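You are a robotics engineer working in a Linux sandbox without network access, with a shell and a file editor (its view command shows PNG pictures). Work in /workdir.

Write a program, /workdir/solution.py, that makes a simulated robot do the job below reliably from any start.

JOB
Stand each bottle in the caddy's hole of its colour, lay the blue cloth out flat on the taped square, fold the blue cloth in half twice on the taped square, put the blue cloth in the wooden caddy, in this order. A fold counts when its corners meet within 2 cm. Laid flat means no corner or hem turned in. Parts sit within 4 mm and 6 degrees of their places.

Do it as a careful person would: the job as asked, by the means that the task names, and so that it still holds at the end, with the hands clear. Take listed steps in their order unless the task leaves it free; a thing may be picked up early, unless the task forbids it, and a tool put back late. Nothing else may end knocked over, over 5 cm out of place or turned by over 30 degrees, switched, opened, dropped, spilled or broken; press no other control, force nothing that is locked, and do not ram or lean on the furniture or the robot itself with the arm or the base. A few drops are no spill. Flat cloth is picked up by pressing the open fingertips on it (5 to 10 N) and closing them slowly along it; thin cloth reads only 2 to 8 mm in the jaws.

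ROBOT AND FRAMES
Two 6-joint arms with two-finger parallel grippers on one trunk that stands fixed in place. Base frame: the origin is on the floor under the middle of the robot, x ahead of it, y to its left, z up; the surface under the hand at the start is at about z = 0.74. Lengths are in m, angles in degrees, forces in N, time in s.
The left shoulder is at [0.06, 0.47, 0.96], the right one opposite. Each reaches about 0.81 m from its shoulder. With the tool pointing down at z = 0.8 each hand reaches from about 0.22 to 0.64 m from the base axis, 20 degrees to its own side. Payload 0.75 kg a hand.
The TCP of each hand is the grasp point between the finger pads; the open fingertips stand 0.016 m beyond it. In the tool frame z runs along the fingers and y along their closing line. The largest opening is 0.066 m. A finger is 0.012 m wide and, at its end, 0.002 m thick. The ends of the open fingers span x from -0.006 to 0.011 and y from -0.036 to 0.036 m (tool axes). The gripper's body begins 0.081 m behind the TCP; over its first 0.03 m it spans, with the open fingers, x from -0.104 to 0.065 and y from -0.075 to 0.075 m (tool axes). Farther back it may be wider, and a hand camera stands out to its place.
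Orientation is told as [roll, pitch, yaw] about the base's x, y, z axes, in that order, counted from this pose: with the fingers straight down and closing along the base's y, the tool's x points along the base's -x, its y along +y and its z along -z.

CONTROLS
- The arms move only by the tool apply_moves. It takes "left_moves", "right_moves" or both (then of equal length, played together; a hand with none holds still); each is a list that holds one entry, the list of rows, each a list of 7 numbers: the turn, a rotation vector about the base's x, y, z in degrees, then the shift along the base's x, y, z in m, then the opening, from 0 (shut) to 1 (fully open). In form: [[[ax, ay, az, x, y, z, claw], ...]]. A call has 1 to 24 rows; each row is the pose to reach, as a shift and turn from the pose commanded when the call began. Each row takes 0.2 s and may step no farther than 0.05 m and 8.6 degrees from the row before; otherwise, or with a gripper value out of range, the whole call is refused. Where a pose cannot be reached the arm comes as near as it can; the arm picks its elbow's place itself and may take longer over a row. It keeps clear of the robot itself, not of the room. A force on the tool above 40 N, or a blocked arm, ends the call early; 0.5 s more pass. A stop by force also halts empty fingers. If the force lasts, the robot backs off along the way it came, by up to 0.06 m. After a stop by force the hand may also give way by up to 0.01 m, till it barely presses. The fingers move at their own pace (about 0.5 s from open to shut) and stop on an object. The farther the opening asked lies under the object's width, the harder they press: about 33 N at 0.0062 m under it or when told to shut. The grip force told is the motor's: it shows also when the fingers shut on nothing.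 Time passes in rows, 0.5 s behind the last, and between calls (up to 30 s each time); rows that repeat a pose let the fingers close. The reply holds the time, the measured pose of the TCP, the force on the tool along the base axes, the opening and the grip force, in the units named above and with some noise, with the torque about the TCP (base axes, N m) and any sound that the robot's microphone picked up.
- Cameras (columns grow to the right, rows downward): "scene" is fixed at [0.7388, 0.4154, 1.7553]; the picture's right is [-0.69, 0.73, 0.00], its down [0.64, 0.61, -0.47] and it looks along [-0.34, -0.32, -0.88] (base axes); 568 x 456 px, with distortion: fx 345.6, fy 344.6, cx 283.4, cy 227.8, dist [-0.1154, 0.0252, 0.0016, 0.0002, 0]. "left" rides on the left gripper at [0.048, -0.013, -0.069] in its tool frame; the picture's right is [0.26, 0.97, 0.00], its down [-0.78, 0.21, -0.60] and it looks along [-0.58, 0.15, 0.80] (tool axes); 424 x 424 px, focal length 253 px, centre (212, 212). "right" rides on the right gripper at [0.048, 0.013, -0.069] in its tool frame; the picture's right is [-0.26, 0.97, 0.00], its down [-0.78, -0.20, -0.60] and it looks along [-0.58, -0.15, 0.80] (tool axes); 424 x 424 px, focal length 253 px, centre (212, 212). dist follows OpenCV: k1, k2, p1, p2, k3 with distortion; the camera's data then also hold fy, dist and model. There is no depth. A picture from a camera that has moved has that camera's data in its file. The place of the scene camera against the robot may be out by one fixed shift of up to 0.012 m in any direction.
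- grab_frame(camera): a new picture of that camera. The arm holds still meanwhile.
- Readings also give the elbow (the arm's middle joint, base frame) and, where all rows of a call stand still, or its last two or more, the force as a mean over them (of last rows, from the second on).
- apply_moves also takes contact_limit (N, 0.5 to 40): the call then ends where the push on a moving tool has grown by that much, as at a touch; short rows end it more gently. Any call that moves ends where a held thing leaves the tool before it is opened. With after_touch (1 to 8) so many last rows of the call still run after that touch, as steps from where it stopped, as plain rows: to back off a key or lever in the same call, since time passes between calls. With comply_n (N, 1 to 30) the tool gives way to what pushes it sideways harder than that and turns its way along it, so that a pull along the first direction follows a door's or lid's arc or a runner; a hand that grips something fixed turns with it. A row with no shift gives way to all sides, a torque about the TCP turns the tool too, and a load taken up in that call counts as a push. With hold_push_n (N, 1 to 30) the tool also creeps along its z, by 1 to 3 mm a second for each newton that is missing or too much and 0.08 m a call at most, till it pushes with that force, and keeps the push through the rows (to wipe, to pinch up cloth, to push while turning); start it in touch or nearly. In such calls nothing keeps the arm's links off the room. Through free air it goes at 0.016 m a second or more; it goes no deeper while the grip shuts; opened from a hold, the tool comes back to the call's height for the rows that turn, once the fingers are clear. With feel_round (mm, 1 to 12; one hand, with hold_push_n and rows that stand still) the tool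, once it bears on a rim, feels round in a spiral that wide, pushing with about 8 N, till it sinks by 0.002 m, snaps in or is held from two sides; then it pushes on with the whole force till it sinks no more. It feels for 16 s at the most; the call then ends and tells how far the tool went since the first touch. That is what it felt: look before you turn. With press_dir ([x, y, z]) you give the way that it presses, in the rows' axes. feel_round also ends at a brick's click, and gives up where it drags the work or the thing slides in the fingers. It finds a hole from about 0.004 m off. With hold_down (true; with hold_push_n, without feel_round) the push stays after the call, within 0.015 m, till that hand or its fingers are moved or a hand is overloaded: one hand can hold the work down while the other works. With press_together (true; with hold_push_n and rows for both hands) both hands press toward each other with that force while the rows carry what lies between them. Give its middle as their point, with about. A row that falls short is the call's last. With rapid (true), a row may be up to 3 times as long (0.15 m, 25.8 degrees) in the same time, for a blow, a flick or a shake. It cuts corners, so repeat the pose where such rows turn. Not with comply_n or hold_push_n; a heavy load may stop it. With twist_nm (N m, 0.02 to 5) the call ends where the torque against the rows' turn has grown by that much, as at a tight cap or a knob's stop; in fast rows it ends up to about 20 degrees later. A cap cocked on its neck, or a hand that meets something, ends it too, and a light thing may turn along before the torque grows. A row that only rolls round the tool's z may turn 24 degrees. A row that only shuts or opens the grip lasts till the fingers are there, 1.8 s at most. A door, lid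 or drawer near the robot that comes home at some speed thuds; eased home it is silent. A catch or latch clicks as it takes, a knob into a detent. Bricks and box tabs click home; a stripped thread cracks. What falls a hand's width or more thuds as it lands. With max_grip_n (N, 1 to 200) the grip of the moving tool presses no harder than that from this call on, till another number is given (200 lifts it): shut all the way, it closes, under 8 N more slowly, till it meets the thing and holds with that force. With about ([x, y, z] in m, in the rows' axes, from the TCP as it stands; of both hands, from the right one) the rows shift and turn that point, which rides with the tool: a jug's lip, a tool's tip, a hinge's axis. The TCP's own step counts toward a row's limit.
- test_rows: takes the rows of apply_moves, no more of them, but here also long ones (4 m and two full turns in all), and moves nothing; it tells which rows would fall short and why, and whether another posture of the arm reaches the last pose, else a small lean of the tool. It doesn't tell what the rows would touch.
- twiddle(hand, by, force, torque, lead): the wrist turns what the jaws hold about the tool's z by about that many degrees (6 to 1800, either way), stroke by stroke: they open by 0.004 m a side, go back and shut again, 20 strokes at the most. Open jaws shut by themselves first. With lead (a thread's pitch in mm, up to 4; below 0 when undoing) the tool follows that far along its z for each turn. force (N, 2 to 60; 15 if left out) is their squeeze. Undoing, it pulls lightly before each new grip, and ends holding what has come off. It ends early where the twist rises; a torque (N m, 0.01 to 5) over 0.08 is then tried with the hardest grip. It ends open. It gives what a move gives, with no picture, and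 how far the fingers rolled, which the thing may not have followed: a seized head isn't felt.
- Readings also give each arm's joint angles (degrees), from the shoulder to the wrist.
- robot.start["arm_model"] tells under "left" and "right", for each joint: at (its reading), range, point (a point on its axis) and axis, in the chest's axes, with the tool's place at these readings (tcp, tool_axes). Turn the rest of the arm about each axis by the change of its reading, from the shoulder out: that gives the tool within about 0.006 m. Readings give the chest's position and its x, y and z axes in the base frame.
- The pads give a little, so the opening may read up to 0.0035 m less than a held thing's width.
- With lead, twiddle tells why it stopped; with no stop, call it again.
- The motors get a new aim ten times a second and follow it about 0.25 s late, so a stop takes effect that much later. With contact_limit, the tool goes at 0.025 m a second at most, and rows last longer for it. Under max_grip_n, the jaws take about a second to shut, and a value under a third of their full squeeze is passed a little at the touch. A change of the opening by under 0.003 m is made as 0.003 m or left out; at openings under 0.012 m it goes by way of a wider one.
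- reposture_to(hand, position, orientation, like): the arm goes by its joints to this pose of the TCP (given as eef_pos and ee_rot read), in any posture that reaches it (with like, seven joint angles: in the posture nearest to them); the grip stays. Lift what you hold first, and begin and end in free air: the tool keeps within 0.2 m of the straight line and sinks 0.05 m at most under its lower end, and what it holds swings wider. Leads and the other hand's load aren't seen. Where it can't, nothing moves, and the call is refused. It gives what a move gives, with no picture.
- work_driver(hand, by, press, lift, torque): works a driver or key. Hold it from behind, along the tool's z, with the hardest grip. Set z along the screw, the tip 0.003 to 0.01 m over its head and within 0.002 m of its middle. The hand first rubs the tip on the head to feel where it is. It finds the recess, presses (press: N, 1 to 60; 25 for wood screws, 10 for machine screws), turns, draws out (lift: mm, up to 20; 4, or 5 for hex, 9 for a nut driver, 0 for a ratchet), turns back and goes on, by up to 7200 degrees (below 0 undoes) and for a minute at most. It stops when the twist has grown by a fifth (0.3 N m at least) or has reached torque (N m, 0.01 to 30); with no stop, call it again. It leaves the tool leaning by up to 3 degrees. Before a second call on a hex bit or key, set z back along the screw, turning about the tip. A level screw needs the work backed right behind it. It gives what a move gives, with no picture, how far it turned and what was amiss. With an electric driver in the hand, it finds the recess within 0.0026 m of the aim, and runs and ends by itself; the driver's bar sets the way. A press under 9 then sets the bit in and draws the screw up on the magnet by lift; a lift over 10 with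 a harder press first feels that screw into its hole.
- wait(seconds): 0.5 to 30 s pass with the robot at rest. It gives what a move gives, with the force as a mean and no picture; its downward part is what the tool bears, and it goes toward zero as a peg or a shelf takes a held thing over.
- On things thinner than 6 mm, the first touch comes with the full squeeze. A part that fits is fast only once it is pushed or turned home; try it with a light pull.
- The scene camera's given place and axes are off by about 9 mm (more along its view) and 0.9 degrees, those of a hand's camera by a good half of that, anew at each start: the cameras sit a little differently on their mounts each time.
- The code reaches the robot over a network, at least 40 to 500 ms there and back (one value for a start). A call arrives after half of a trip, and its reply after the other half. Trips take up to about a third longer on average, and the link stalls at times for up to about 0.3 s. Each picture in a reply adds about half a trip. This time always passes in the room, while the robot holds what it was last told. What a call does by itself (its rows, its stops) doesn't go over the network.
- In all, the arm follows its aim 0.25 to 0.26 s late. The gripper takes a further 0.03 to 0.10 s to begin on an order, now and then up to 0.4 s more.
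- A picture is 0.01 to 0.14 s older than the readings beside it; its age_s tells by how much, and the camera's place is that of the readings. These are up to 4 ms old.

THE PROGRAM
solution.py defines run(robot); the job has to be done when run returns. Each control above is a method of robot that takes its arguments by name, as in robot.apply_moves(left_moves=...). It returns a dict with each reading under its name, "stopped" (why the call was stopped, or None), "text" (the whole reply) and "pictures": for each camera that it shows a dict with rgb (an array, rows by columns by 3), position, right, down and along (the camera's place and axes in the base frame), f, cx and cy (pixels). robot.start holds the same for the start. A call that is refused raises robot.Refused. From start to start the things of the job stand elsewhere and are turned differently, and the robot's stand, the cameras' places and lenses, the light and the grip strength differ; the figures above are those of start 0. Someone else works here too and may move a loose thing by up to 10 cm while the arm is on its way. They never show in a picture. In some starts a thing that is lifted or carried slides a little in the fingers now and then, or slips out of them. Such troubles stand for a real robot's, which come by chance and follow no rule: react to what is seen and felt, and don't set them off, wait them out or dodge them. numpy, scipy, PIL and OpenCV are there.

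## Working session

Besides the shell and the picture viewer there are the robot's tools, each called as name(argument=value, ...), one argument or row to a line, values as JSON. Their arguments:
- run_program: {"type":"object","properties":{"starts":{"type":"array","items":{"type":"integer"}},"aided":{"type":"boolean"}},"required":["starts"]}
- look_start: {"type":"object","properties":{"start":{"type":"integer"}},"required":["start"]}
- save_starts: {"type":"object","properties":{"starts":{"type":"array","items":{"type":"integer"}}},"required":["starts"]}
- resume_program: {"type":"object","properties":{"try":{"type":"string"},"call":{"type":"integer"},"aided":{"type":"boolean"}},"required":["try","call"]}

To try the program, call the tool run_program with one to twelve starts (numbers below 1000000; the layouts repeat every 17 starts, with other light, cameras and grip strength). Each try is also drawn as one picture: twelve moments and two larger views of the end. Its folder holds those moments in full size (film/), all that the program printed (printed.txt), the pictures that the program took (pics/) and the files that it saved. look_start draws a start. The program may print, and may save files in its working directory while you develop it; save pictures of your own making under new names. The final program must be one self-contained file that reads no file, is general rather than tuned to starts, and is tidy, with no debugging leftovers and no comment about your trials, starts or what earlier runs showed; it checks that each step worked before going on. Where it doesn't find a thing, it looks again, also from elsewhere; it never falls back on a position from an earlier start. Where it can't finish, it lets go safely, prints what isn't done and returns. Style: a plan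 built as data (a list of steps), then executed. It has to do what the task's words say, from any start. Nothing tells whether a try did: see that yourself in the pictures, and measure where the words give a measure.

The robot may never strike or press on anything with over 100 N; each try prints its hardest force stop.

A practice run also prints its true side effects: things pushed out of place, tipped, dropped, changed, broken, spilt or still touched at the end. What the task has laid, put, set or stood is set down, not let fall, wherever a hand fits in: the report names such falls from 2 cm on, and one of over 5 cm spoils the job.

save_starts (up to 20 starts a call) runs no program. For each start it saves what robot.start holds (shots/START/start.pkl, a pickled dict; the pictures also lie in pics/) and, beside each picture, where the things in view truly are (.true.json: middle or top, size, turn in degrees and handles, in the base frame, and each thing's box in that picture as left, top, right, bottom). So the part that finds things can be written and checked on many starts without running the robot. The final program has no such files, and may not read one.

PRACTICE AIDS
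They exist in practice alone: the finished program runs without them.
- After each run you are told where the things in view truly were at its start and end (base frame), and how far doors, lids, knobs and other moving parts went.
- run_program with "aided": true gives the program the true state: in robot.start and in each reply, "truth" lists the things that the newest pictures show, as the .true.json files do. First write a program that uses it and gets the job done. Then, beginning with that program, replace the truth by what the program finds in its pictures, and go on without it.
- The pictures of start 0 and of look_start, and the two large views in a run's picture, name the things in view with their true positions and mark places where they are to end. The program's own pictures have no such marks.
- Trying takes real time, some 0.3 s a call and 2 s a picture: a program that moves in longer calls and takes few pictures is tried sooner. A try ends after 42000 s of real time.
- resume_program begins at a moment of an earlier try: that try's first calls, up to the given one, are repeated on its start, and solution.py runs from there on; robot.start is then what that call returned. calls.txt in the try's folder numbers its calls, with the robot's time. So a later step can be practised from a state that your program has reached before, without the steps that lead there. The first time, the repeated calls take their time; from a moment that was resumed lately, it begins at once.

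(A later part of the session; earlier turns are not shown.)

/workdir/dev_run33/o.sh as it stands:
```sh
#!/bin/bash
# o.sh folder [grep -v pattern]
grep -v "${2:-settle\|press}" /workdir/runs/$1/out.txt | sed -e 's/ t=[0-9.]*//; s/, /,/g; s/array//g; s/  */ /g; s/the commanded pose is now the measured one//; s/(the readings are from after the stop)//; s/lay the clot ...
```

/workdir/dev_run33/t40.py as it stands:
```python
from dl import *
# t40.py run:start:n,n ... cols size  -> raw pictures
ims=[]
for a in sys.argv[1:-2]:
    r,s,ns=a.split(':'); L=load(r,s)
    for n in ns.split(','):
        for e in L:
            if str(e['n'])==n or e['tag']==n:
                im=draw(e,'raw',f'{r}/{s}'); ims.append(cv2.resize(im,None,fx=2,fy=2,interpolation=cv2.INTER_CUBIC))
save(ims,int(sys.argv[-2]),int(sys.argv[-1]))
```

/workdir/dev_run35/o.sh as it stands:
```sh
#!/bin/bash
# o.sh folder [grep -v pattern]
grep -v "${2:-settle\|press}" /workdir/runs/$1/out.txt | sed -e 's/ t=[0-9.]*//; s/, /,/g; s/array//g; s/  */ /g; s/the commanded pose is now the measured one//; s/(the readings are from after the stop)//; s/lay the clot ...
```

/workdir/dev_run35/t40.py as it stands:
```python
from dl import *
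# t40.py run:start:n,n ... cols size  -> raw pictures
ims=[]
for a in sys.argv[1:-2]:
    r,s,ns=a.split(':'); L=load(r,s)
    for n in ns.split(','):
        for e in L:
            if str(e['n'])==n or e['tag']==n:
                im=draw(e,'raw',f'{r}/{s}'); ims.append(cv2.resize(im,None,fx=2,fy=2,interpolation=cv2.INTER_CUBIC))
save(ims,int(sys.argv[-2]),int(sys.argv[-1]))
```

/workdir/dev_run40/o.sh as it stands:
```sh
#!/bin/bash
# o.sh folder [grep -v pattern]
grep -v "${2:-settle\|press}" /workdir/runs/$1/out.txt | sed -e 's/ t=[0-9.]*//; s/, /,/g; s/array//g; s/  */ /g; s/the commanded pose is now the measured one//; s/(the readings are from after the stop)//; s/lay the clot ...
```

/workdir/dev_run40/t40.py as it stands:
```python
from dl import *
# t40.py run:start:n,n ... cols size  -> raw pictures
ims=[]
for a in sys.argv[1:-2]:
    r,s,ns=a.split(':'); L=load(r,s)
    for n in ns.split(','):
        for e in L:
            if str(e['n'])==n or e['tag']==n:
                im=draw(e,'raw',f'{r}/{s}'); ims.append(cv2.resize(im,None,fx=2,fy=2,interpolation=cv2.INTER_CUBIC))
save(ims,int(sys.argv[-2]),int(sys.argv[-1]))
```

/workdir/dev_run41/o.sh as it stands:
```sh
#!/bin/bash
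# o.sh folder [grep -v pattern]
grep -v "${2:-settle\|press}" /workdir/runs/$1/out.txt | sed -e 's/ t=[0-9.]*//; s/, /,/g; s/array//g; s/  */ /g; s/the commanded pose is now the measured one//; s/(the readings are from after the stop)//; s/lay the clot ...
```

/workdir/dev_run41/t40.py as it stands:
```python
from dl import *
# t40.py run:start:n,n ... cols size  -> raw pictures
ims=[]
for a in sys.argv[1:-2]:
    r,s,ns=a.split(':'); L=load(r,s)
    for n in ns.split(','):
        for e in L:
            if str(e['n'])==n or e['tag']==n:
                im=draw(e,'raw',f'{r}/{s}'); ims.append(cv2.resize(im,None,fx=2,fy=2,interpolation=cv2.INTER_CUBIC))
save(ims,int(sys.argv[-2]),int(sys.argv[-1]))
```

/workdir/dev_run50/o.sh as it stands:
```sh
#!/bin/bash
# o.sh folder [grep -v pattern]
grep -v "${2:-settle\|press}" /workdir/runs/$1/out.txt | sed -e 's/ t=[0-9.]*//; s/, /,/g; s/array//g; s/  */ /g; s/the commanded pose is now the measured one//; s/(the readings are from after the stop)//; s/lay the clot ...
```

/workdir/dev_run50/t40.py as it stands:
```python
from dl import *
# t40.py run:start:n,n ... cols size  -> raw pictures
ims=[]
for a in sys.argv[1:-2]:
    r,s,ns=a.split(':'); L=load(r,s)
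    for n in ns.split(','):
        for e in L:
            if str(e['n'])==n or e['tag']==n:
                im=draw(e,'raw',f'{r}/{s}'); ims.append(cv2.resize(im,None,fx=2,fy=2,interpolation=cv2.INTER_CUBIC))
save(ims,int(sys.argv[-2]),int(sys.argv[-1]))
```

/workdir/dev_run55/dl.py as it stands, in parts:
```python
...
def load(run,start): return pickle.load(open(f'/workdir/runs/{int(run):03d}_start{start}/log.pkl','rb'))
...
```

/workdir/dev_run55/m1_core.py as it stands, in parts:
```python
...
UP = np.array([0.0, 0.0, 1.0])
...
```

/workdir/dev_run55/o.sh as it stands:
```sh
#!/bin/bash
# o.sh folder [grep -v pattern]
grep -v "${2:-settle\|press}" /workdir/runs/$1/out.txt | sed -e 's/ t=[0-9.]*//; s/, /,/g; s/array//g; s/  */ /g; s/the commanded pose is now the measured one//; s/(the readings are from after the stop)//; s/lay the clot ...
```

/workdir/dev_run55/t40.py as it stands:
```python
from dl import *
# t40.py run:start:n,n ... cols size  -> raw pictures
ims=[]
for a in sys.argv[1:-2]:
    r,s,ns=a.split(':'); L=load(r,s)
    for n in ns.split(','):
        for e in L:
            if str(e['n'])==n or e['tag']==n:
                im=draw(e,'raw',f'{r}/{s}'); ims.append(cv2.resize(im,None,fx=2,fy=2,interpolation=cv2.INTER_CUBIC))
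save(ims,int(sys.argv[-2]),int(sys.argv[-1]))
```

```bash
cd /workdir/dev; ./o.sh 055_start122 | grep -E "SURVEY|SPREAD|OPEN UP|TRAIL|FETCH|hold |TROUBLE|missed" | cut -c1-200 | tail -n +3 | head -90
```

```text
[45] hold [ 0.2 -0.3 -1. ] [ 0.5 -0.1] [0.56,0.56,0.56,0.56] foot [-153.3 -379.4 23.8] true ([1.7,1.6],0.026,0)
[47] hold [-0.5 -0.3 -1.2] [0.2 1. ] [0.56,0.56,0.56,0.56] foot [ -68.1 -267.8 35.9] true ([0.9,1.2],0.038,0)
[49] hold [ 0. -0.1 -4.7] [-0.5 -0.1] [0.6,0.6,0.6,0.6] foot [ -65.6 -266.4 33.6] true ([0.4,1.6],0.035,1)
[51] hold [ 0.1 -0.1 0. ] [0. 0.1] [0.58,0.58,0.58,0.58] foot [ -65.8 -265.6 36.3] true ([0.2,1.4],0.038,0)
[53] hold [ 0.2 1. -0.1] [-0.1 -0.7] [0.55,0.55,0.55,0.55] foot [ -67.4 -264.7 25.2] true ([0.6,2.3],0.027,0)
[55] hold [ 0.1 -0. 0.1] [-0.1 -0.7] [0.53,0.53,0.53,0.53] foot [ -66.5 -263.9 7.2] true ([0.5,3.1],0.009,1)
[66] hold [ 0.7 -0. -0.9] [-0.2 0.3] [0.67,0.68,0.68,0.67] foot [-140.9 -243. 24.1] true ([2.1,1.0],0.025,0)
[68] hold [-0.1 -1.1 -1.9] [-0.1 0.4] [0.66,0.67,0.66,0.66] foot [ -65.9 -322.3 37.3] true ([2.1,1.7],0.038,0)
[70] hold [-0.3 -0.1 0.2] [0.7 0. ] [0.67,0.67,0.66,0.66] foot [ -67.7 -321.1 36.3] true ([0.3,1.9],0.038,1)
[72] hold [ 0.3 0.2 -0.2] [-0.6 -0.2] [0.67,0.67,0.67,0.68] foot [ -66.6 -319.4 38.2] true ([1.4,1.6],0.039,1)
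[74] hold [-0.4 0. 0.1] [0.1 0.3] [0.68,0.68,0.68,0.67] foot [ -65.9 -320.7 36.6] true ([1.1,1.3],0.038,0)
[76] hold [-0.3 -0.7 -0.1] [0.6 0.1] [0.68,0.68,0.68,0.68] foot [ -67.1 -321.2 24.4] true ([-0.1,1.8],0.026,1)
[78] hold [-0.2 0. 0.1] [0.7 0.3] [0.65,0.65,0.65,0.65] foot [ -67.4 -321.8 6.7] true ([0.6,1.2],0.008,1)
[89] hold [ 0.3 -0.4 -0.9] [-0.4 0. ] [0.66,0.66,0.66,0.66] foot [-160. -492.4 25.8] true ([2.0,0.6],0.027,0)
[91] hold [-0.2 0.1 -0.2] [0.1 0.1] [0.7,0.7,0.7,0.58] foot [-132.7 -457.1 45.6] true ([1.3,0.9],0.047,0)
[93] hold [ 0.1 -0.6 0.2] [0.3 0.7] [0.67,0.66,0.66,0.46] foot [ -68.2 -378.6 38.3] true ([0.8,0.4],0.039,0)
[95] hold [ 0.2 -0.1 -0.1] [-0.2 0.1] [0.66,0.66,0.66,0.5] foot [ -65.4 -377.3 36.9] true ([1.6,1.7],0.038,0)
[97] hold [-1.2 -0.7 0.1] [0.4 0.3] [0.7,0.67,0.7,0.46] foot [ -66.7 -377.5 24. ] true ([0.3,1.5],0.025,1)
[99] hold [0.9 0.8 0.2] [ 0.3 -0.4] [0.69,0.69,0.69,0.69] foot [ -67.5 -376.7 5.7] true ([0.5,2.3],0.006,1)
[111] hold [ 0.6 0.8 -1.3] [-0.2 -0.3] [0.69,0.69,0.69,0.69] foot [-152.3 -323.4 22.9] true ([0.7,2.6],0.025,0)
[113] hold [ 0. -0.4 0.2] [-0. 0.2] [0.67,0.67,0.67,0.67] foot [-128.3 -419.9 45.7] true ([0.7,1.1],0.047,0)
[115] hold [-0.1 -0.3 -0.3] [0.3 0.2] [0.69,0.69,0.69,0.69] foot [ -65.4 -432. 36.2] true ([0.6,2.0],0.038,0)
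[117] hold [-0.4 -0. 0. ] [-0. 0.1] [0.68,0.68,0.68,0.66] foot [ -66.7 -431.8 38.5] true ([1.3,1.2],0.039,0)
[119] hold [-0.4 -1.7 0.6] [0.7 1.5] [0.7,0.7,0.7,0.46] foot [ -66.9 -432.8 23.7] true ([0.1,-0.8],0.024,1)
[121] hold [-0.2 -2.4 0.2] [0.7 3.3] [0.65,0.66,0.66,0.48] foot [ -66.9 -435.4 4.9] true ([0.1,-3.4],0.005,1)
[129] SURVEY open 0.35 [[216,353,1],[270,299,2],[203,267,3],[91,420,1]] area 0.09 [[166,56],0,[25,31,1,1]]
[134] FETCH left [0.1968 0.3385]
[148] hold left op 4.6 grip 14.8 corners at [31,84,57,132]
[154] SURVEY open 0.37 [[88,39,1],[38,-39,4],[35,41,1],[60,198,1]] area 0.34 [[142,217],33,[18,30,16,28]]
[154] OPEN UP left [0.053 0.192] 1.9
[168] hold left op 2.1 grip 16.5 corners at [156,231,154,4]
[172] hold left op 2.1 grip 16.8 corners at [195,290,100,3]
[172] TRAIL 0.298 (([-0.133,-0.005]),0.301,86,2.5)
[181] hold right op 2.5 grip 15.9 corners at [125,28,200,299]
[194] SURVEY open 0.56 [[151,94,1],[101,8,3],[-36,7,1],[62,258,1]] area 0.53 [[189,261],-9,[3,20,50,43]]
[194] SPREAD 35 bite 0.028 sense -1 force 7.0 [([0.052,0.227]),([-0.021, 0.04 ])]
[205] hold left op 2.3 grip 16.5 corners at [175,227,232,29]
[206] hold right op 2.3 grip 16.1 corners at [173,106,37,221]
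[215] SURVEY open 0.93 [[-111,144,3],[-119,-132,1],[134,-139,9],[121,103,8]] area 0.91 [[257,274],-2,[5,3,46,4]]
[215] SPREAD 35 bite 0.028 sense -1 force 7.0 [([-0.112, 0.108]),([-0.117,-0.095])]
[228] hold left op 2.9 grip 15.1 corners at [39,229,326,201]
[229] hold right op 2.3 grip 16.8 corners at [238,29,222,286]
[238] SURVEY open 0.89 [[135,128,15],[65,-111,2],[-113,-146,4],[-85,92,28]] area 0.87 [[255,273],0,[3,52,7,47]]
[238] SPREAD 35 bite 0.028 sense -1 force 7.0 [([-0.07 , 0.078]),([-0.105,-0.11 ])]
[251] hold left op 2.5 grip 15.5 corners at [203,297,229,38]
[252] hold right op 2.3 grip 16.4 corners at [329,222,36,186]
[261] SURVEY open 0.88 [[-84,175,1],[-125,-97,1],[127,-132,4],[102,97,30]] area 0.86 [[255,273],-7,[6,3,68,9]]
[261] SPREAD 35 bite 0.028 sense -1 force 7.0 [([-0.09 , 0.134]),([-0.119,-0.058])]
[274] hold left op 1.9 grip 16.3 corners at [32,223,330,181]
[275] hold right op 2.1 grip 16.6 corners at [218,31,228,258]
[284] SURVEY open 0.82 [[68,115,27],[76,-148,3],[-125,-147,5],[-104,89,29]] area 0.79 [[223,272],1,[5,3,4,49]]
[284] OPEN UP right [-0.122 -0.146] 1.1
[296] hold right op 1.9 grip 16.6 corners at [288,161,15,205]
[300] hold right op 1.9 grip 16.5 corners at [308,176,15,200]
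[300] TRAIL 0.304 (([-0.046, 0.087]),0.302,81,1.6)
[309] hold left op 1.5 grip 16.7 corners at [16,131,302,133]
[321] SURVEY open 0.48 [[136,176,14],[29,-19,1],[132,-195,5],[10,0,14]] area 0.45 [[144,361],0,[93,2,0,95]]
[321] OPEN UP left [0.138 0.17 ] 3.6
[334] hold left op 2.7 grip 16.5 corners at [19,190,338,182]
[338] hold left op 2.5 grip 15.9 corners at [15,226,302,171]
[338] TRAIL 0.298 (([-0.115,-0.014]),0.294,51,10.8)
[347] hold right op 1.9 grip 16.3 corners at [297,96,7,169]
[360] SURVEY open 0.26 [[96,224,3],[121,-13,9],[110,-139,5],[154,52,2]] area 0.22 [[73,357],3,[12,45,42,14]]
[360] OPEN UP right [ 0.113 -0.135] 17.5
[371] hold right op 2.1 grip 15.8 corners at [332,103,20,177]
[375] hold right op 2.1 grip 16.5 corners at [326,166,19,158]
[375] TRAIL 0.322 (([-0.138, 0.03 ]),0.32,33,18.1)
[385] hold left op 2.3 grip 13.8 corners at [14,229,321,171]
[396] SURVEY open 0.38 [[108,157,9],[67,-33,1],[148,-209,1],[55,-27,31]] area 0.34 [[120,357],1,[95,5,22,80]]
[396] OPEN UP right [ 0.034 -0.069] 3.6
[410] hold right op 2.3 grip 15.7 corners at [223,39,175,45]
[414] hold right op 2.3 grip 15.6 corners at [244,30,157,244]
[414] TRAIL 0.264 (([-0.057, 0.037]),0.264,140,5.0)
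[429] hold left op 13.0 grip 14.6 corners at [50,257,118,30]
[442] SURVEY open 0.68 [[-61,106,10],[118,-91,1],[199,-14,8],[135,197,12]] area 0.66 [[218,265],35,[33,68,44,6]]
[442] OPEN UP left [0.145 0.194] 2.9
[454] hold left op 9.7 grip 14.3 corners at [215,283,208,7]
[458] hold left op 9.7 grip 13.5 corners at [106,240,209,7]
[458] TRAIL 0.275 (([-0.063,-0.041]),0.274,131,3.3)
[470] hold right op 2.3 grip 15.6 corners at [230,29,84,275]
[481] SURVEY open 0.73 [[-71,25,10],[71,-152,1],[212,-35,1],[80,62,1]] area 0.69 [[239,261],25,[36,57,57,8]]
[486] FETCH right [ 0.1652 -0.0316]
[495] hold right op 2.1 grip 14.1 corners at [238,149,51,106]
[501] SURVEY open 0.23 [[-42,-36,1],[-94,-32,2],[56,-30,5],[8,-54,1]] area 0.17 [[94,197],64,[49,7,23,22]]
[501] OPEN UP left [-0.093 -0.035] 1.5
[514] hold left op 2.3 grip 16.5 corners at [35,8,136,94]
[518] hold left op 2.1 grip 15.5 corners at [238,7,206,272]
[518] TRAIL 0.285 (([-0.078,-0.042]),0.283,145,4.8)
[527] hold right op 2.1 grip 14.7 corners at [54,284,102,29]
[539] SURVEY open 0.66 [[51,-69,1],[148,96,1],[-59,-19,6],[72,-193,1]] area 0.63 [[247,247],31,[38,118,14,5]]
```

```bash
cd /workdir/dev; cat > t120.py <<'E'
import re,sys,glob
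for f in sorted(glob.glob(f'/workdir/runs/{int(sys.argv[1]):03d}_start*/out.txt')):
    s=f.split('start')[1].split('/')[0]; on=False
    for l in open(f):
        if 'FOLD 2' in l: on=True; print('\n'+s,l.split()[0],end=' ')
        if not on: continue
        if '   draw' in l: print('draw',l.split()[-1],end=' ')
        if 'reshut' in l: print('re',l.split()[-1],end=' ')
        if '   arch' in l: print('arch',l.split()[3],end=' ')
        if '   dip' in l: print('DIP',end=' ')
        if '   hang' in l: print('hang',re.findall(r'\[[0-9, ]*\]',l)[-1].replace(' ',''),end=' ')
        if '   set' in l: print('set',re.search(r'\] (\[[0-9, ]*\]) tilt',l).group(1).replace(' ',''),end=' ')
        if 'SURVEY' in l: on=False; print(re.search(r'\[\[.*?\]\]',l).group(0).replace(' ',''),end='')
print()
E
python3 t120.py 55
```

```text
114 [272 Traceback (most recent call last):
  File "/workdir/dev/t120.py", line 12, in <module>
    if '   set' in l: print('set',re.search(r'\] (\[[0-9, ]*\]) tilt',l).group(1).replace(' ',''),end=' ')
                                  ^^^^^^^^^^^^^^^^^^^^^^^^^^^^^^^^^^^^^^^^^^^^
AttributeError: 'NoneType' object has no attribute 'group'
```

View /workdir/tmp/sheet.png

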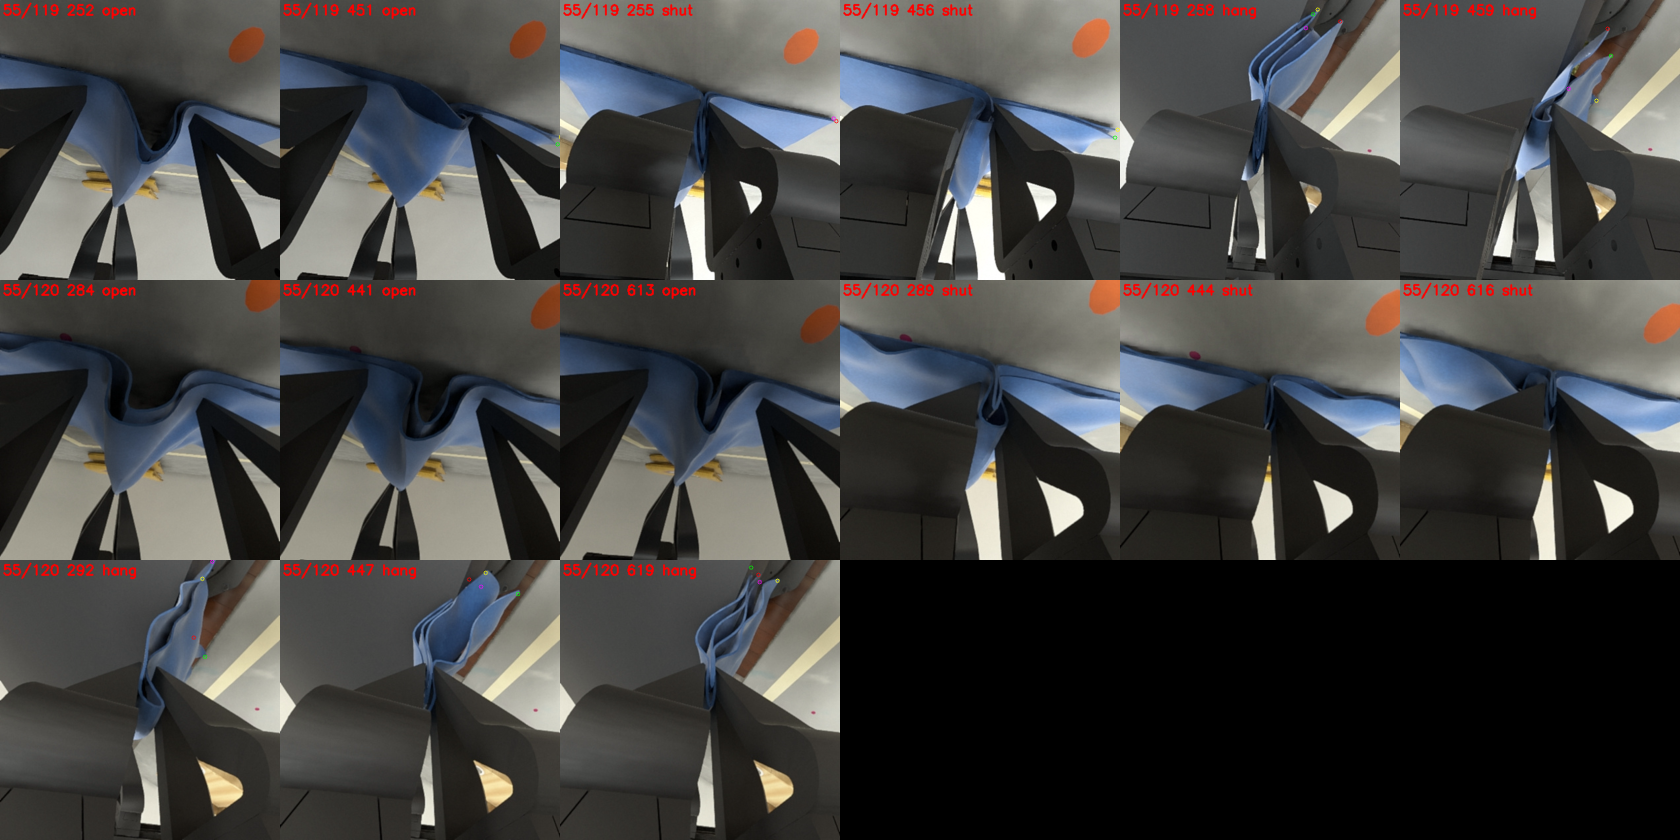

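```bash
cd /workdir/dev; sed -i "s/    for l in open(f):/    for l in open(f):\n        l=re.sub(r' +',' ',l.replace('\\\\n',' '))/" t120.py; python3 - <<'E'
import re,sys,glob
for f in sorted(glob.glob('/workdir/runs/055_start*/out.txt')):
    s=f.split('start')[1].split('/')[0]; on=False
    for l in open(f):
        w=l.split()
        if 'FOLD 2' in l: on=True; go=False; print('\n'+s,w[0],end=' ')
        if not on or len(w)<3: continue
        if w[2]=='draw': print('draw',w[3],end=' '); go=True
        if not go: continue
        if w[2]=='reshut': print('re',w[-1],end=' ')
        if w[2]=='arch': print('arch',w[3],end=' ')
        if w[2]=='dip': print('DIP',end=' ')
        if w[2]=='hang': print('hang',re.findall(r'\[[0-9, ]*\]',l)[-1].replace(' ',''),end=' ')
        if w[2]=='SURVEY': on=False; print(re.search(r'\[\[.*?\]\]',l).group(0).replace(' ',''),end='')
print()
E
grep -m3 -A14 "FOLD 2" ../runs/055_start116/out.txt | cut -c1-200 | head -32
```

```text
114 [272 draw 0.0 arch 4.1 hang [20,18,12,19,20,12] DIP [[-102,73,12],[-91,75,1],[-103,77,1],[-105,71,4]]
115 [229 draw 0.0 arch 4.0 hang [11,12,16,10,16,8] DIP [[-92,74,1],[-101,72,4],[-103,73,2],[-104,71,1]]
115 [542 draw 0.02 arch 4.3 hang [7,17,12,20,12,23] [[-87,85,5],[-90,80,6],[-86,83,10],[-79,84,1]]
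116 [216 draw 0.02 arch 4.3 hang [24,11,12,21,32,13] [[-94,79,6],[-76,81,13],[-82,78,1],[-98,74,3]]
116 [456 draw 0.02 arch 5.9 hang [26,19,12,38,30,9] DIP [[-84,83,8],[-71,71,22],[-84,74,2],[-93,70,1]]
116 [641 draw 0.02 arch 4.0 hang [24,31,22,28,17,12] DIP [[-72,83,1],[-81,78,6],[-100,75,1],[-88,78,4]]
117 [227 draw 0.0 arch 4.4 hang [29,22,22,18,29,14] [[-91,79,1],[-94,80,8],[-100,79,2],[-94,80,3]]
117 [487 draw 0.0 arch 4.0 hang [18,21,27,14,37,33] [[-101,79,1],[-108,68,1],[-98,70,3],[-78,82,1]]
117 [674 draw 0.0 arch 4.4 hang [6,29,26,26,28,41] DIP [[-105,69,1],[-109,72,2],[-90,73,3],[-99,59,1]]
118 [429 draw 0.02 arch 4.1 hang [16,12,18,9,21,19] [[-76,82,4],[-83,79,2],[-76,84,2],[-69,83,1]]
119 [239 draw 0.02 arch 4.0 hang [20,19,28,10,20,16] DIP [[-77,86,1],[-86,85,8],[-87,86,6],[-88,83,5]]
119 [436 draw 0.02 re 0.0114 re 0.0114 re 0.0114 arch 11.4 hang [36,118,130,83,101,49] [[-104,70,1],[-119,51,1],[-157,-22,1],[-155,-20,20]]
120 [270 draw 0.02 re 0.0086 re 0.0086 re 0.0086 arch 8.6 hang [32,109,135,116,139,27] DIP [[-156,-9,5],[-158,-16,1],[-102,74,1],[-88,78,2]]
120 [429 draw 0.02 arch 3.9 hang [41,13,12,38,36,9] [[-102,67,11],[-77,83,1],[-100,79,4],[-105,69,3]]
120 [601 draw 0.02 arch 4.2 hang [19,18,5,22,23,18] DIP [[-98,75,7],[-87,77,17],[-88,78,1],[-98,73,2]]
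121 [306 draw 0.0 arch 4.2 hang [8,20,24,12,23,24] DIP [[-100,75,3],[-99,74,1],[-91,75,1],[-89,71,12]]
121 [495 draw 0.0 arch 4.2 hang [46,17,16,35,36,19] DIP [[-104,67,14],[-98,70,1],[-102,70,2],[-104,62,5]]
124 [422 draw 0.02 arch 4.3 hang [27,16,7,20,29,15] [[-95,84,4],[-77,85,12],[-83,79,3],[-95,78,2]]
124 [606 draw 0.02 arch 4.3 hang [5,23,9,19,12,25] [[-85,90,4],[-86,87,1],[-69,89,1],[-83,89,5]]
130 [278 draw 0.02 arch 4.0 hang [12,22,34,10,26,20] [[-94,74,9],[-96,71,2],[-94,70,1],[-78,75,1]]
130 [438 draw 0.02 arch 4.6 hang [18,24,39,14,27,21] DIP [[-97,68,11],[-97,69,2],[-95,77,2],[-85,75,1]]
[216 t=376.1] FOLD 2 [-0.118  0.004] [ 0.01  -0.048] -22 lean -8 ridge (0.009, 0.052) {}
[219 t=383.9]    edge shift right [-0.001]
[220 t=386.1]       settle {'right': [-1.1, 0.9, 1.0]}
[222 t=388.4] press {'right': 7.0} {'right': ([-2.5, -2.2, 13.1], np.float64(0.0009))}
[224 t=393.4]    shut right lean -8 op 3.1 grip 16.8 off [-1.   0.5  0.9] slid [0.3 0.3] F 13.1 14.3
[226 t=394.7]    hold right op 3.1 grip 16.8 corners at [163, 160, 160, 165]
[226 t=394.7]    draw 0.02
[227 t=398.2]       settle {'left': [0.4, -1.2, -1.3]}
[228 t=398.2]    open [[-119, -102, 1], [-116, -104, 10], [-37, 85, 7], [-36, 90, 1]] [ 0.4 -1.2 -1.3] [-4.2  8.   3.2]
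[231 t=402.7]    arch 4.3 14.7 3.1 [[-119, -92, 1], [-116, -82, 9], [-54, 66, 6], [-48, 74, 1]] [13, 171, 181, 160, 170, 11]
[234 t=409.4]    hang 4.3 3.1 [[-253, 88, 63], [-257, 91, 86], [-246, 84, 70], [-246, 80, 58]] [24, 11, 12, 21, 32, 13]
[236 t=416.4]    set [[-93, 79, 7], [-75, 82, 13], [-81, 78, 1], [-97, 75, 3]] [19, 13, 7, 14, 25, 16] tilt [[-24.0, -18.0], [-24.0, 12.0]]
[241 t=425.9] SURVEY open 0.28 [[-94, 79, 6], [-76, 81, 13], [-82, 78, 1], [-98, 74, 3]] area 0.26 [[137, 144], -8, [9, 11, 9, 10]]
[241 t=425.9]    excess (2, 2) [9.1 6.6] fill 0.921 gaps [ 9.4 10.8  9.3  9.6]
[245 t=432.7] CORNERS (19, 8, 91, 3) (10, 3, 176, 13) (6, 6, 83, 13) (9, 9, 5, 6)
--
[456 t=805.0] FOLD 2 [-0.116  0.005] [ 0.012 -0.047] -22 lean -8 ridge (0.009, 0.052) {}
[459 t=812.8]    edge shift right [-0.]
[460 t=815.0]       settle {'right': [-1.6, 0.3, -0.2]}
[461 t=816.5]       settle {'right': [2.2, 0.6, 2.1]}
[462 t=818.1]       settle {'right': [-3.0, -2.6, -6.9]}
[465 t=822.0] press {'right': 7.0} {'right': ([-5.6, -4.5, 8.0], np.float64(0.0011))}
[466 t=823.3] press {'right': 8.6} {'right': ([0.1, 1.2, 11.2], np.float64(0.0009))}
[468 t=828.4]    shut right lean -8 op 3.4 grip 16.4 off [-0.3 -1.3  0.9] slid [ 0.2 -0.3] F 11.2 9.8
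[470 t=829.9]    hold right op 3.4 grip 15.7 corners at [167, 151, 165, 163]
[470 t=829.9]    draw 0.02
[471 t=833.3]       settle {'left': [-0.8, 0.2, -0.4]}
[472 t=833.3]    open [[-110, -100, 1], [-96, -94, 18], [-32, 77, 4], [-35, 74, 3]] [-0.8  0.2 -0.4] [-5.2  7.6  3.3]
[475 t=842.9]    arch 5.9 17.0 3.4 [[-108, -89, 1], [-94, -82, 17], [-40, 67, 4], [-43, 65, 3]] [22, 170, 167, 159, 156, 4]
[478 t=849.4]    hang 5.9 3.1 [[-240, 87, 73], [-257, 76, 89], [-232, 76, 60], [-235, 77, 68]] [26, 19, 12, 38, 30, 9]
[480 t=852.4]    dip [[-241, 83, -45], [-260, 72, -24], [-228, 65, -56], [-231, 71, -50]] [-233.   64.   38.] [-3.8  5.4  2.8] [-2.9 -5.7  3.1]
--
```

```bash
cd /workdir/dev; ./o.sh 055_start122 | grep -E "SURVEY|SPREAD|OPEN UP|TRAIL|FETCH|hem |missed" | cut -c1-200 | tail -n 22; python3 t40.py 55:122:surveyl 5 320
```

```text
[442] hem 4.1 [-0.061 0.108] [ 0.12 -0.091] None
[442] hem 7.0 [0.145 0.194] [-0.061 0.108] None
[442] hem 7.3 [ 0.2 -0.009] [0.145 0.194] None
[442] OPEN UP left [0.145 0.194] 2.9
[458] TRAIL 0.275 (([-0.063,-0.041]),0.274,131,3.3)
[481] SURVEY open 0.73 [[-71,25,10],[71,-152,1],[212,-35,1],[80,62,1]] area 0.69 [[239,261],25,[36,57,57,8]]
[481] hem 5.7 [-0.07 0.022] [ 0.02 -0.168] None
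[486] FETCH right [ 0.1652 -0.0316]
[501] SURVEY open 0.23 [[-42,-36,1],[-94,-32,2],[56,-30,5],[8,-54,1]] area 0.17 [[94,197],64,[49,7,23,22]]
[501] OPEN UP left [-0.093 -0.035] 1.5
[518] TRAIL 0.285 (([-0.078,-0.042]),0.283,145,4.8)
[539] SURVEY open 0.66 [[51,-69,1],[148,96,1],[-59,-19,6],[72,-193,1]] area 0.63 [[247,247],31,[38,118,14,5]]
[539] hem 6.3 [0.159 0.09 ] [-0.056 -0.023] None
[539] hem 6.5 [ 0.152 -0.184] [0.159 0.09 ] None
[539] OPEN UP right [ 0.152 -0.184] 4.2
[553] TRAIL 0.23 (([-0.03 , 0.019]),0.232,113,3.5)
[567] TRAIL 0.237 (([-0.032,-0.006]),0.225,74,5.3)
[581] TRAIL 0.274 (([-0.017, 0.071]),0.273,22,33.3)
[590] second hold missed
[595] TRAIL 0.279 (([-0.012, 0.081]),0.279,17,38.8)
[606] second hold missed
[613] SURVEY open 0.41 [[100,-142,1],[-10,19,3],[-10,92,2],[-5,-134,1]] area 0.38 [[131,300],31,[51,26,5,73]]
```

View /workdir/tmp/sheet.png

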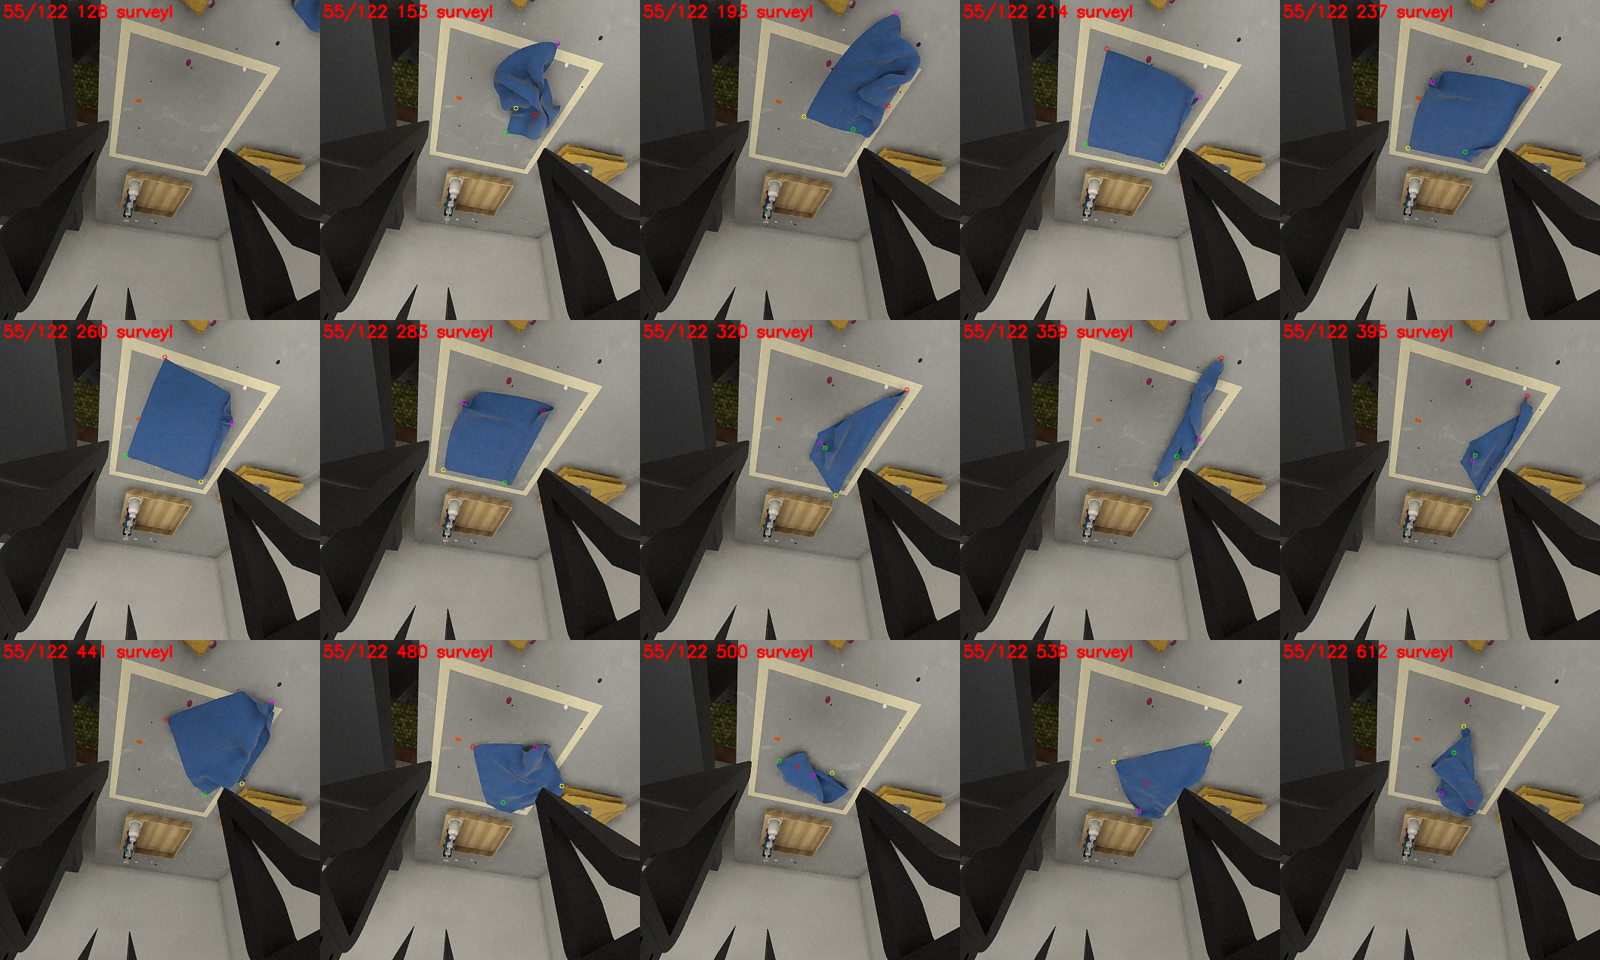

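```bash
cd /workdir/dev; python3 - <<'E'
from dl import *
L=load('55','122')
print([(e['n'],e['cam'][0],e['tag']) for e in L if 154<e['n']<300 or 440<e['n']<460])
E
./o.sh 055_start122 | awk '/^\[19[4-9]|^\[2[01][0-9]/' | cut -c1-220
```

```text
[(157, 'l', 'hover'), (168, 'l', 'up'), (172, 'r', 'trail'), (174, 'r', 'hover'), (181, 'r', 'up'), (193, 'l', 'surveyl'), (194, 'r', 'surveyr'), (196, 'l', 'hover'), (197, 'r', 'hover'), (205, 'l', 'up'), (206, 'r', 'up'), (214, 'l', 'surveyl'), (215, 'r', 'surveyr'), (217, 'l', 'hover'), (218, 'r', 'hover'), (228, 'l', 'up'), (229, 'r', 'up'), (237, 'l', 'surveyl'), (238, 'r', 'surveyr'), (240, 'l', 'hover'), (241, 'r', 'hover'), (251, 'l', 'up'), (252, 'r', 'up'), (260, 'l', 'surveyl'), (261, 'r', 'surveyr'), (263, 'l', 'hover'), (264, 'r', 'hover'), (274, 'l', 'up'), (275, 'r', 'up'), (283, 'l', 'surveyl'), (284, 'r', 'surveyr'), (287, 'r', 'hover'), (296, 'r', 'up'), (441, 'l', 'surveyl'), (442, 'r', 'surveyr'), (445, 'l', 'hover'), (454, 'l', 'up'), (458, 'r', 'trail')]
[194] SURVEY open 0.56 [[151,94,1],[101,8,3],[-36,7,1],[62,258,1]] area 0.53 [[189,261],-9,[3,20,50,43]]
[194] hem 4.9 [0.064 0.26 ] [-0.034 0.008] (0.0,[16,16])
[194] hem 5.2 [-0.034 0.008] [ 0.154 -0.001] None
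[194] hem 6.9 [-0.034 0.008] [0.156 0.204] (1.1,[0,32])
[194] hem 6.9 [ 0.154 -0.001] [0.156 0.204] None
[194] hem 7.4 [ 0.154 -0.001] [0.064 0.26 ] None
[194] SPREAD 35 bite 0.028 sense -1 force 7.0 [([0.052,0.227]),([-0.021, 0.04 ])]
[196] edge shift left [0.02]
[197] edge shift right [0.009]
[203] shut left lean 16 op 2.3 grip 16.5 off [ 1.3 -1. 0.3] slid [ 1.4 -1.7] F 10.2 9.1
[203] shut right lean 16 op 2.3 grip 16.6 off [1.6 2.3 1.6] slid [1.6 0.4] F 10.0 11.8
[205] hold left op 2.3 grip 16.5 corners at [175,227,232,29]
[206] hold right op 2.3 grip 16.1 corners at [173,106,37,221]
[208] stretch 0.199 0.196 [[2.5,-7.6,0.9],[3.4,7.4,3.3]] [0.0023,0.0023]
[209] stretch 0.211 0.205 [[2.8,-11.0,2.0],[2.6,11.2,3.1]] [0.0023,0.0023]
[211] set [[-114,143,3],[-116,-133,1],[97,-137,43],[91,128,50]] [276,353,211,217,337,265] tilt [[-14.0,-23.0],[-14.0,24.0]]
[215] SURVEY open 0.93 [[-111,144,3],[-119,-132,1],[134,-139,9],[121,103,8]] area 0.91 [[257,274],-2,[5,3,46,4]]
[215] hem 1.5 [-0.118 -0.13 ] [ 0.135 -0.139] None
[215] hem 1.5 [-0.111 0.143] [-0.118 -0.13 ] (0.0,[16,16])
[215] SPREAD 35 bite 0.028 sense -1 force 7.0 [([-0.112, 0.108]),([-0.117,-0.095])]
[217] edge shift left [-0.]
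[218] edge shift right [-0.001]
```

```bash
cd /workdir/dev; python3 t40.py 55:122:157,168,196,205,214,215,237,238,240,251,261,283,284,445,454 5 400
```

```text
(no output)
```

View /workdir/tmp/sheet.png

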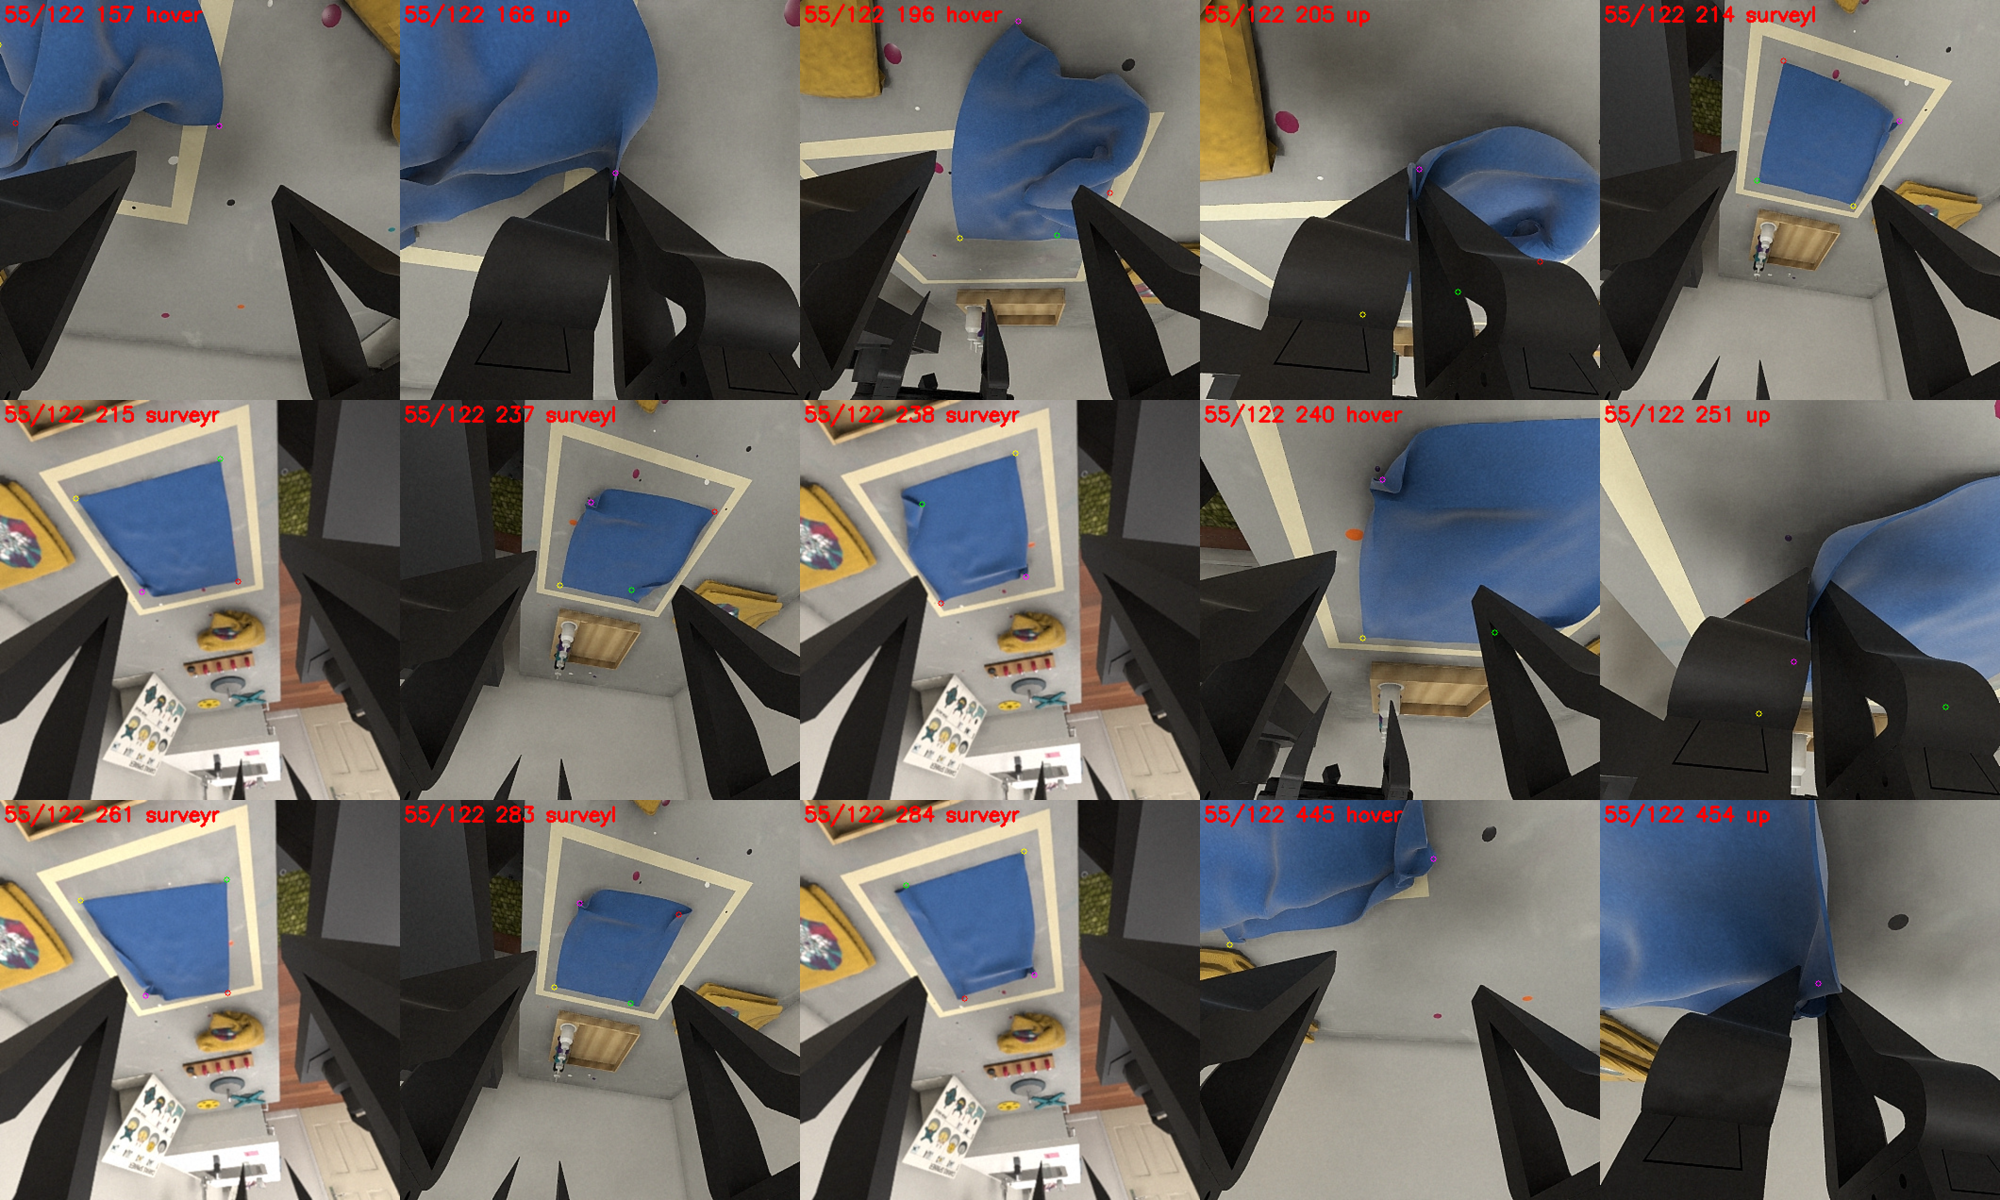

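```bash
cd /workdir/dev; python3 - <<'E'
import re,glob,numpy as np,ast
for run in (33,35,41,51,55):
  for f in sorted(glob.glob(f'/workdir/runs/{run:03d}_start*/out.txt')):
    s=f.split('start')[1].split('/')[0]; t0=None; eps=[]; last=0
    for l in open(f):
        m=re.match(r'\[(\d+) t=([\d.]+)\] (.*)',l)
        if not m: continue
        t=float(m[2]); last=t
        if t0 is None and m[3].startswith(('FETCH','OPEN UP','SPREAD')): t0=t
        if m[3].startswith('FOLD 1') and t0 is not None: eps.append(round(t-t0)); t0=None
    print(run,s,eps,'>%d'%(last-t0) if t0 else '',end=' | ')
  print()
E
```

```text
33 52 [147, 417] >128 | 33 53 [273, 231] >320 | 33 54 [183] >783 | 33 55 [133, 288] >219 | 33 56 [302, 119, 331]  | 33 57 [136, 139, 198]  | 33 58 [251]  | 33 59 [208, 143, 171] >74 | 33 60 [177, 105, 224] >140 | 33 61 [328] >499 | 33 62 [642, 195]  | 33 63 [195] >707 | 
35 76 [223, 295, 289]  | 35 77 [96, 347, 327]  | 35 78 [193, 805]  | 35 79 [] >1152 | 35 80 [157, 499, 277]  | 35 81 [241, 261, 82] >154 | 35 82 [830, 235]  | 35 83 [218, 276, 338, 157]  | 35 84 [225, 504]  | 35 85 [217, 102, 288, 126]  | 35 86 [223, 180, 276]  | 35 87 [413, 251, 189]  | 
41 88 [188, 163, 264]  | 41 89 [314, 160] >184 | 41 90 [] >704 | 41 91 [532] >190 | 41 92 [669] >135 | 41 93 [188, 258] >174 | 41 94 [248, 126, 292]  | 41 95 [241, 103, 106, 167]  | 41 96 [] >929 | 41 97 [450, 184] >87 | 41 98 [298, 140] >290 | 41 99 [297, 242] >101 | 
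51 100 [278, 555]  | 51 101 [392] >608 | 51 102 [272, 107] >381 | 51 103 [226, 371] >97 | 51 104 [555] >251 | 51 105 [286, 339, 137]  | 51 106 [208, 176] >308 | 51 107 [745] >107 | 51 108 [436, 269] >121 | 51 109 [226, 265, 118]  | 51 110 [] >926 | 51 113 [143, 304] >322 | 
55 114 [297, 295] >322 | 55 115 [155, 192, 152]  | 55 116 [154, 121, 177, 254]  | 55 117 [148, 294, 235]  | 55 118 [513] >320 | 55 119 [104, 38, 177, 264] >159 | 55 120 [239, 230, 237]  | 55 121 [347, 204]  | 55 122 [] >912 | 55 123 [240, 126, 261] >237 | 55 124 [332, 113, 145, 42] >28 | 55 130 [242, 131] >368 | 
```

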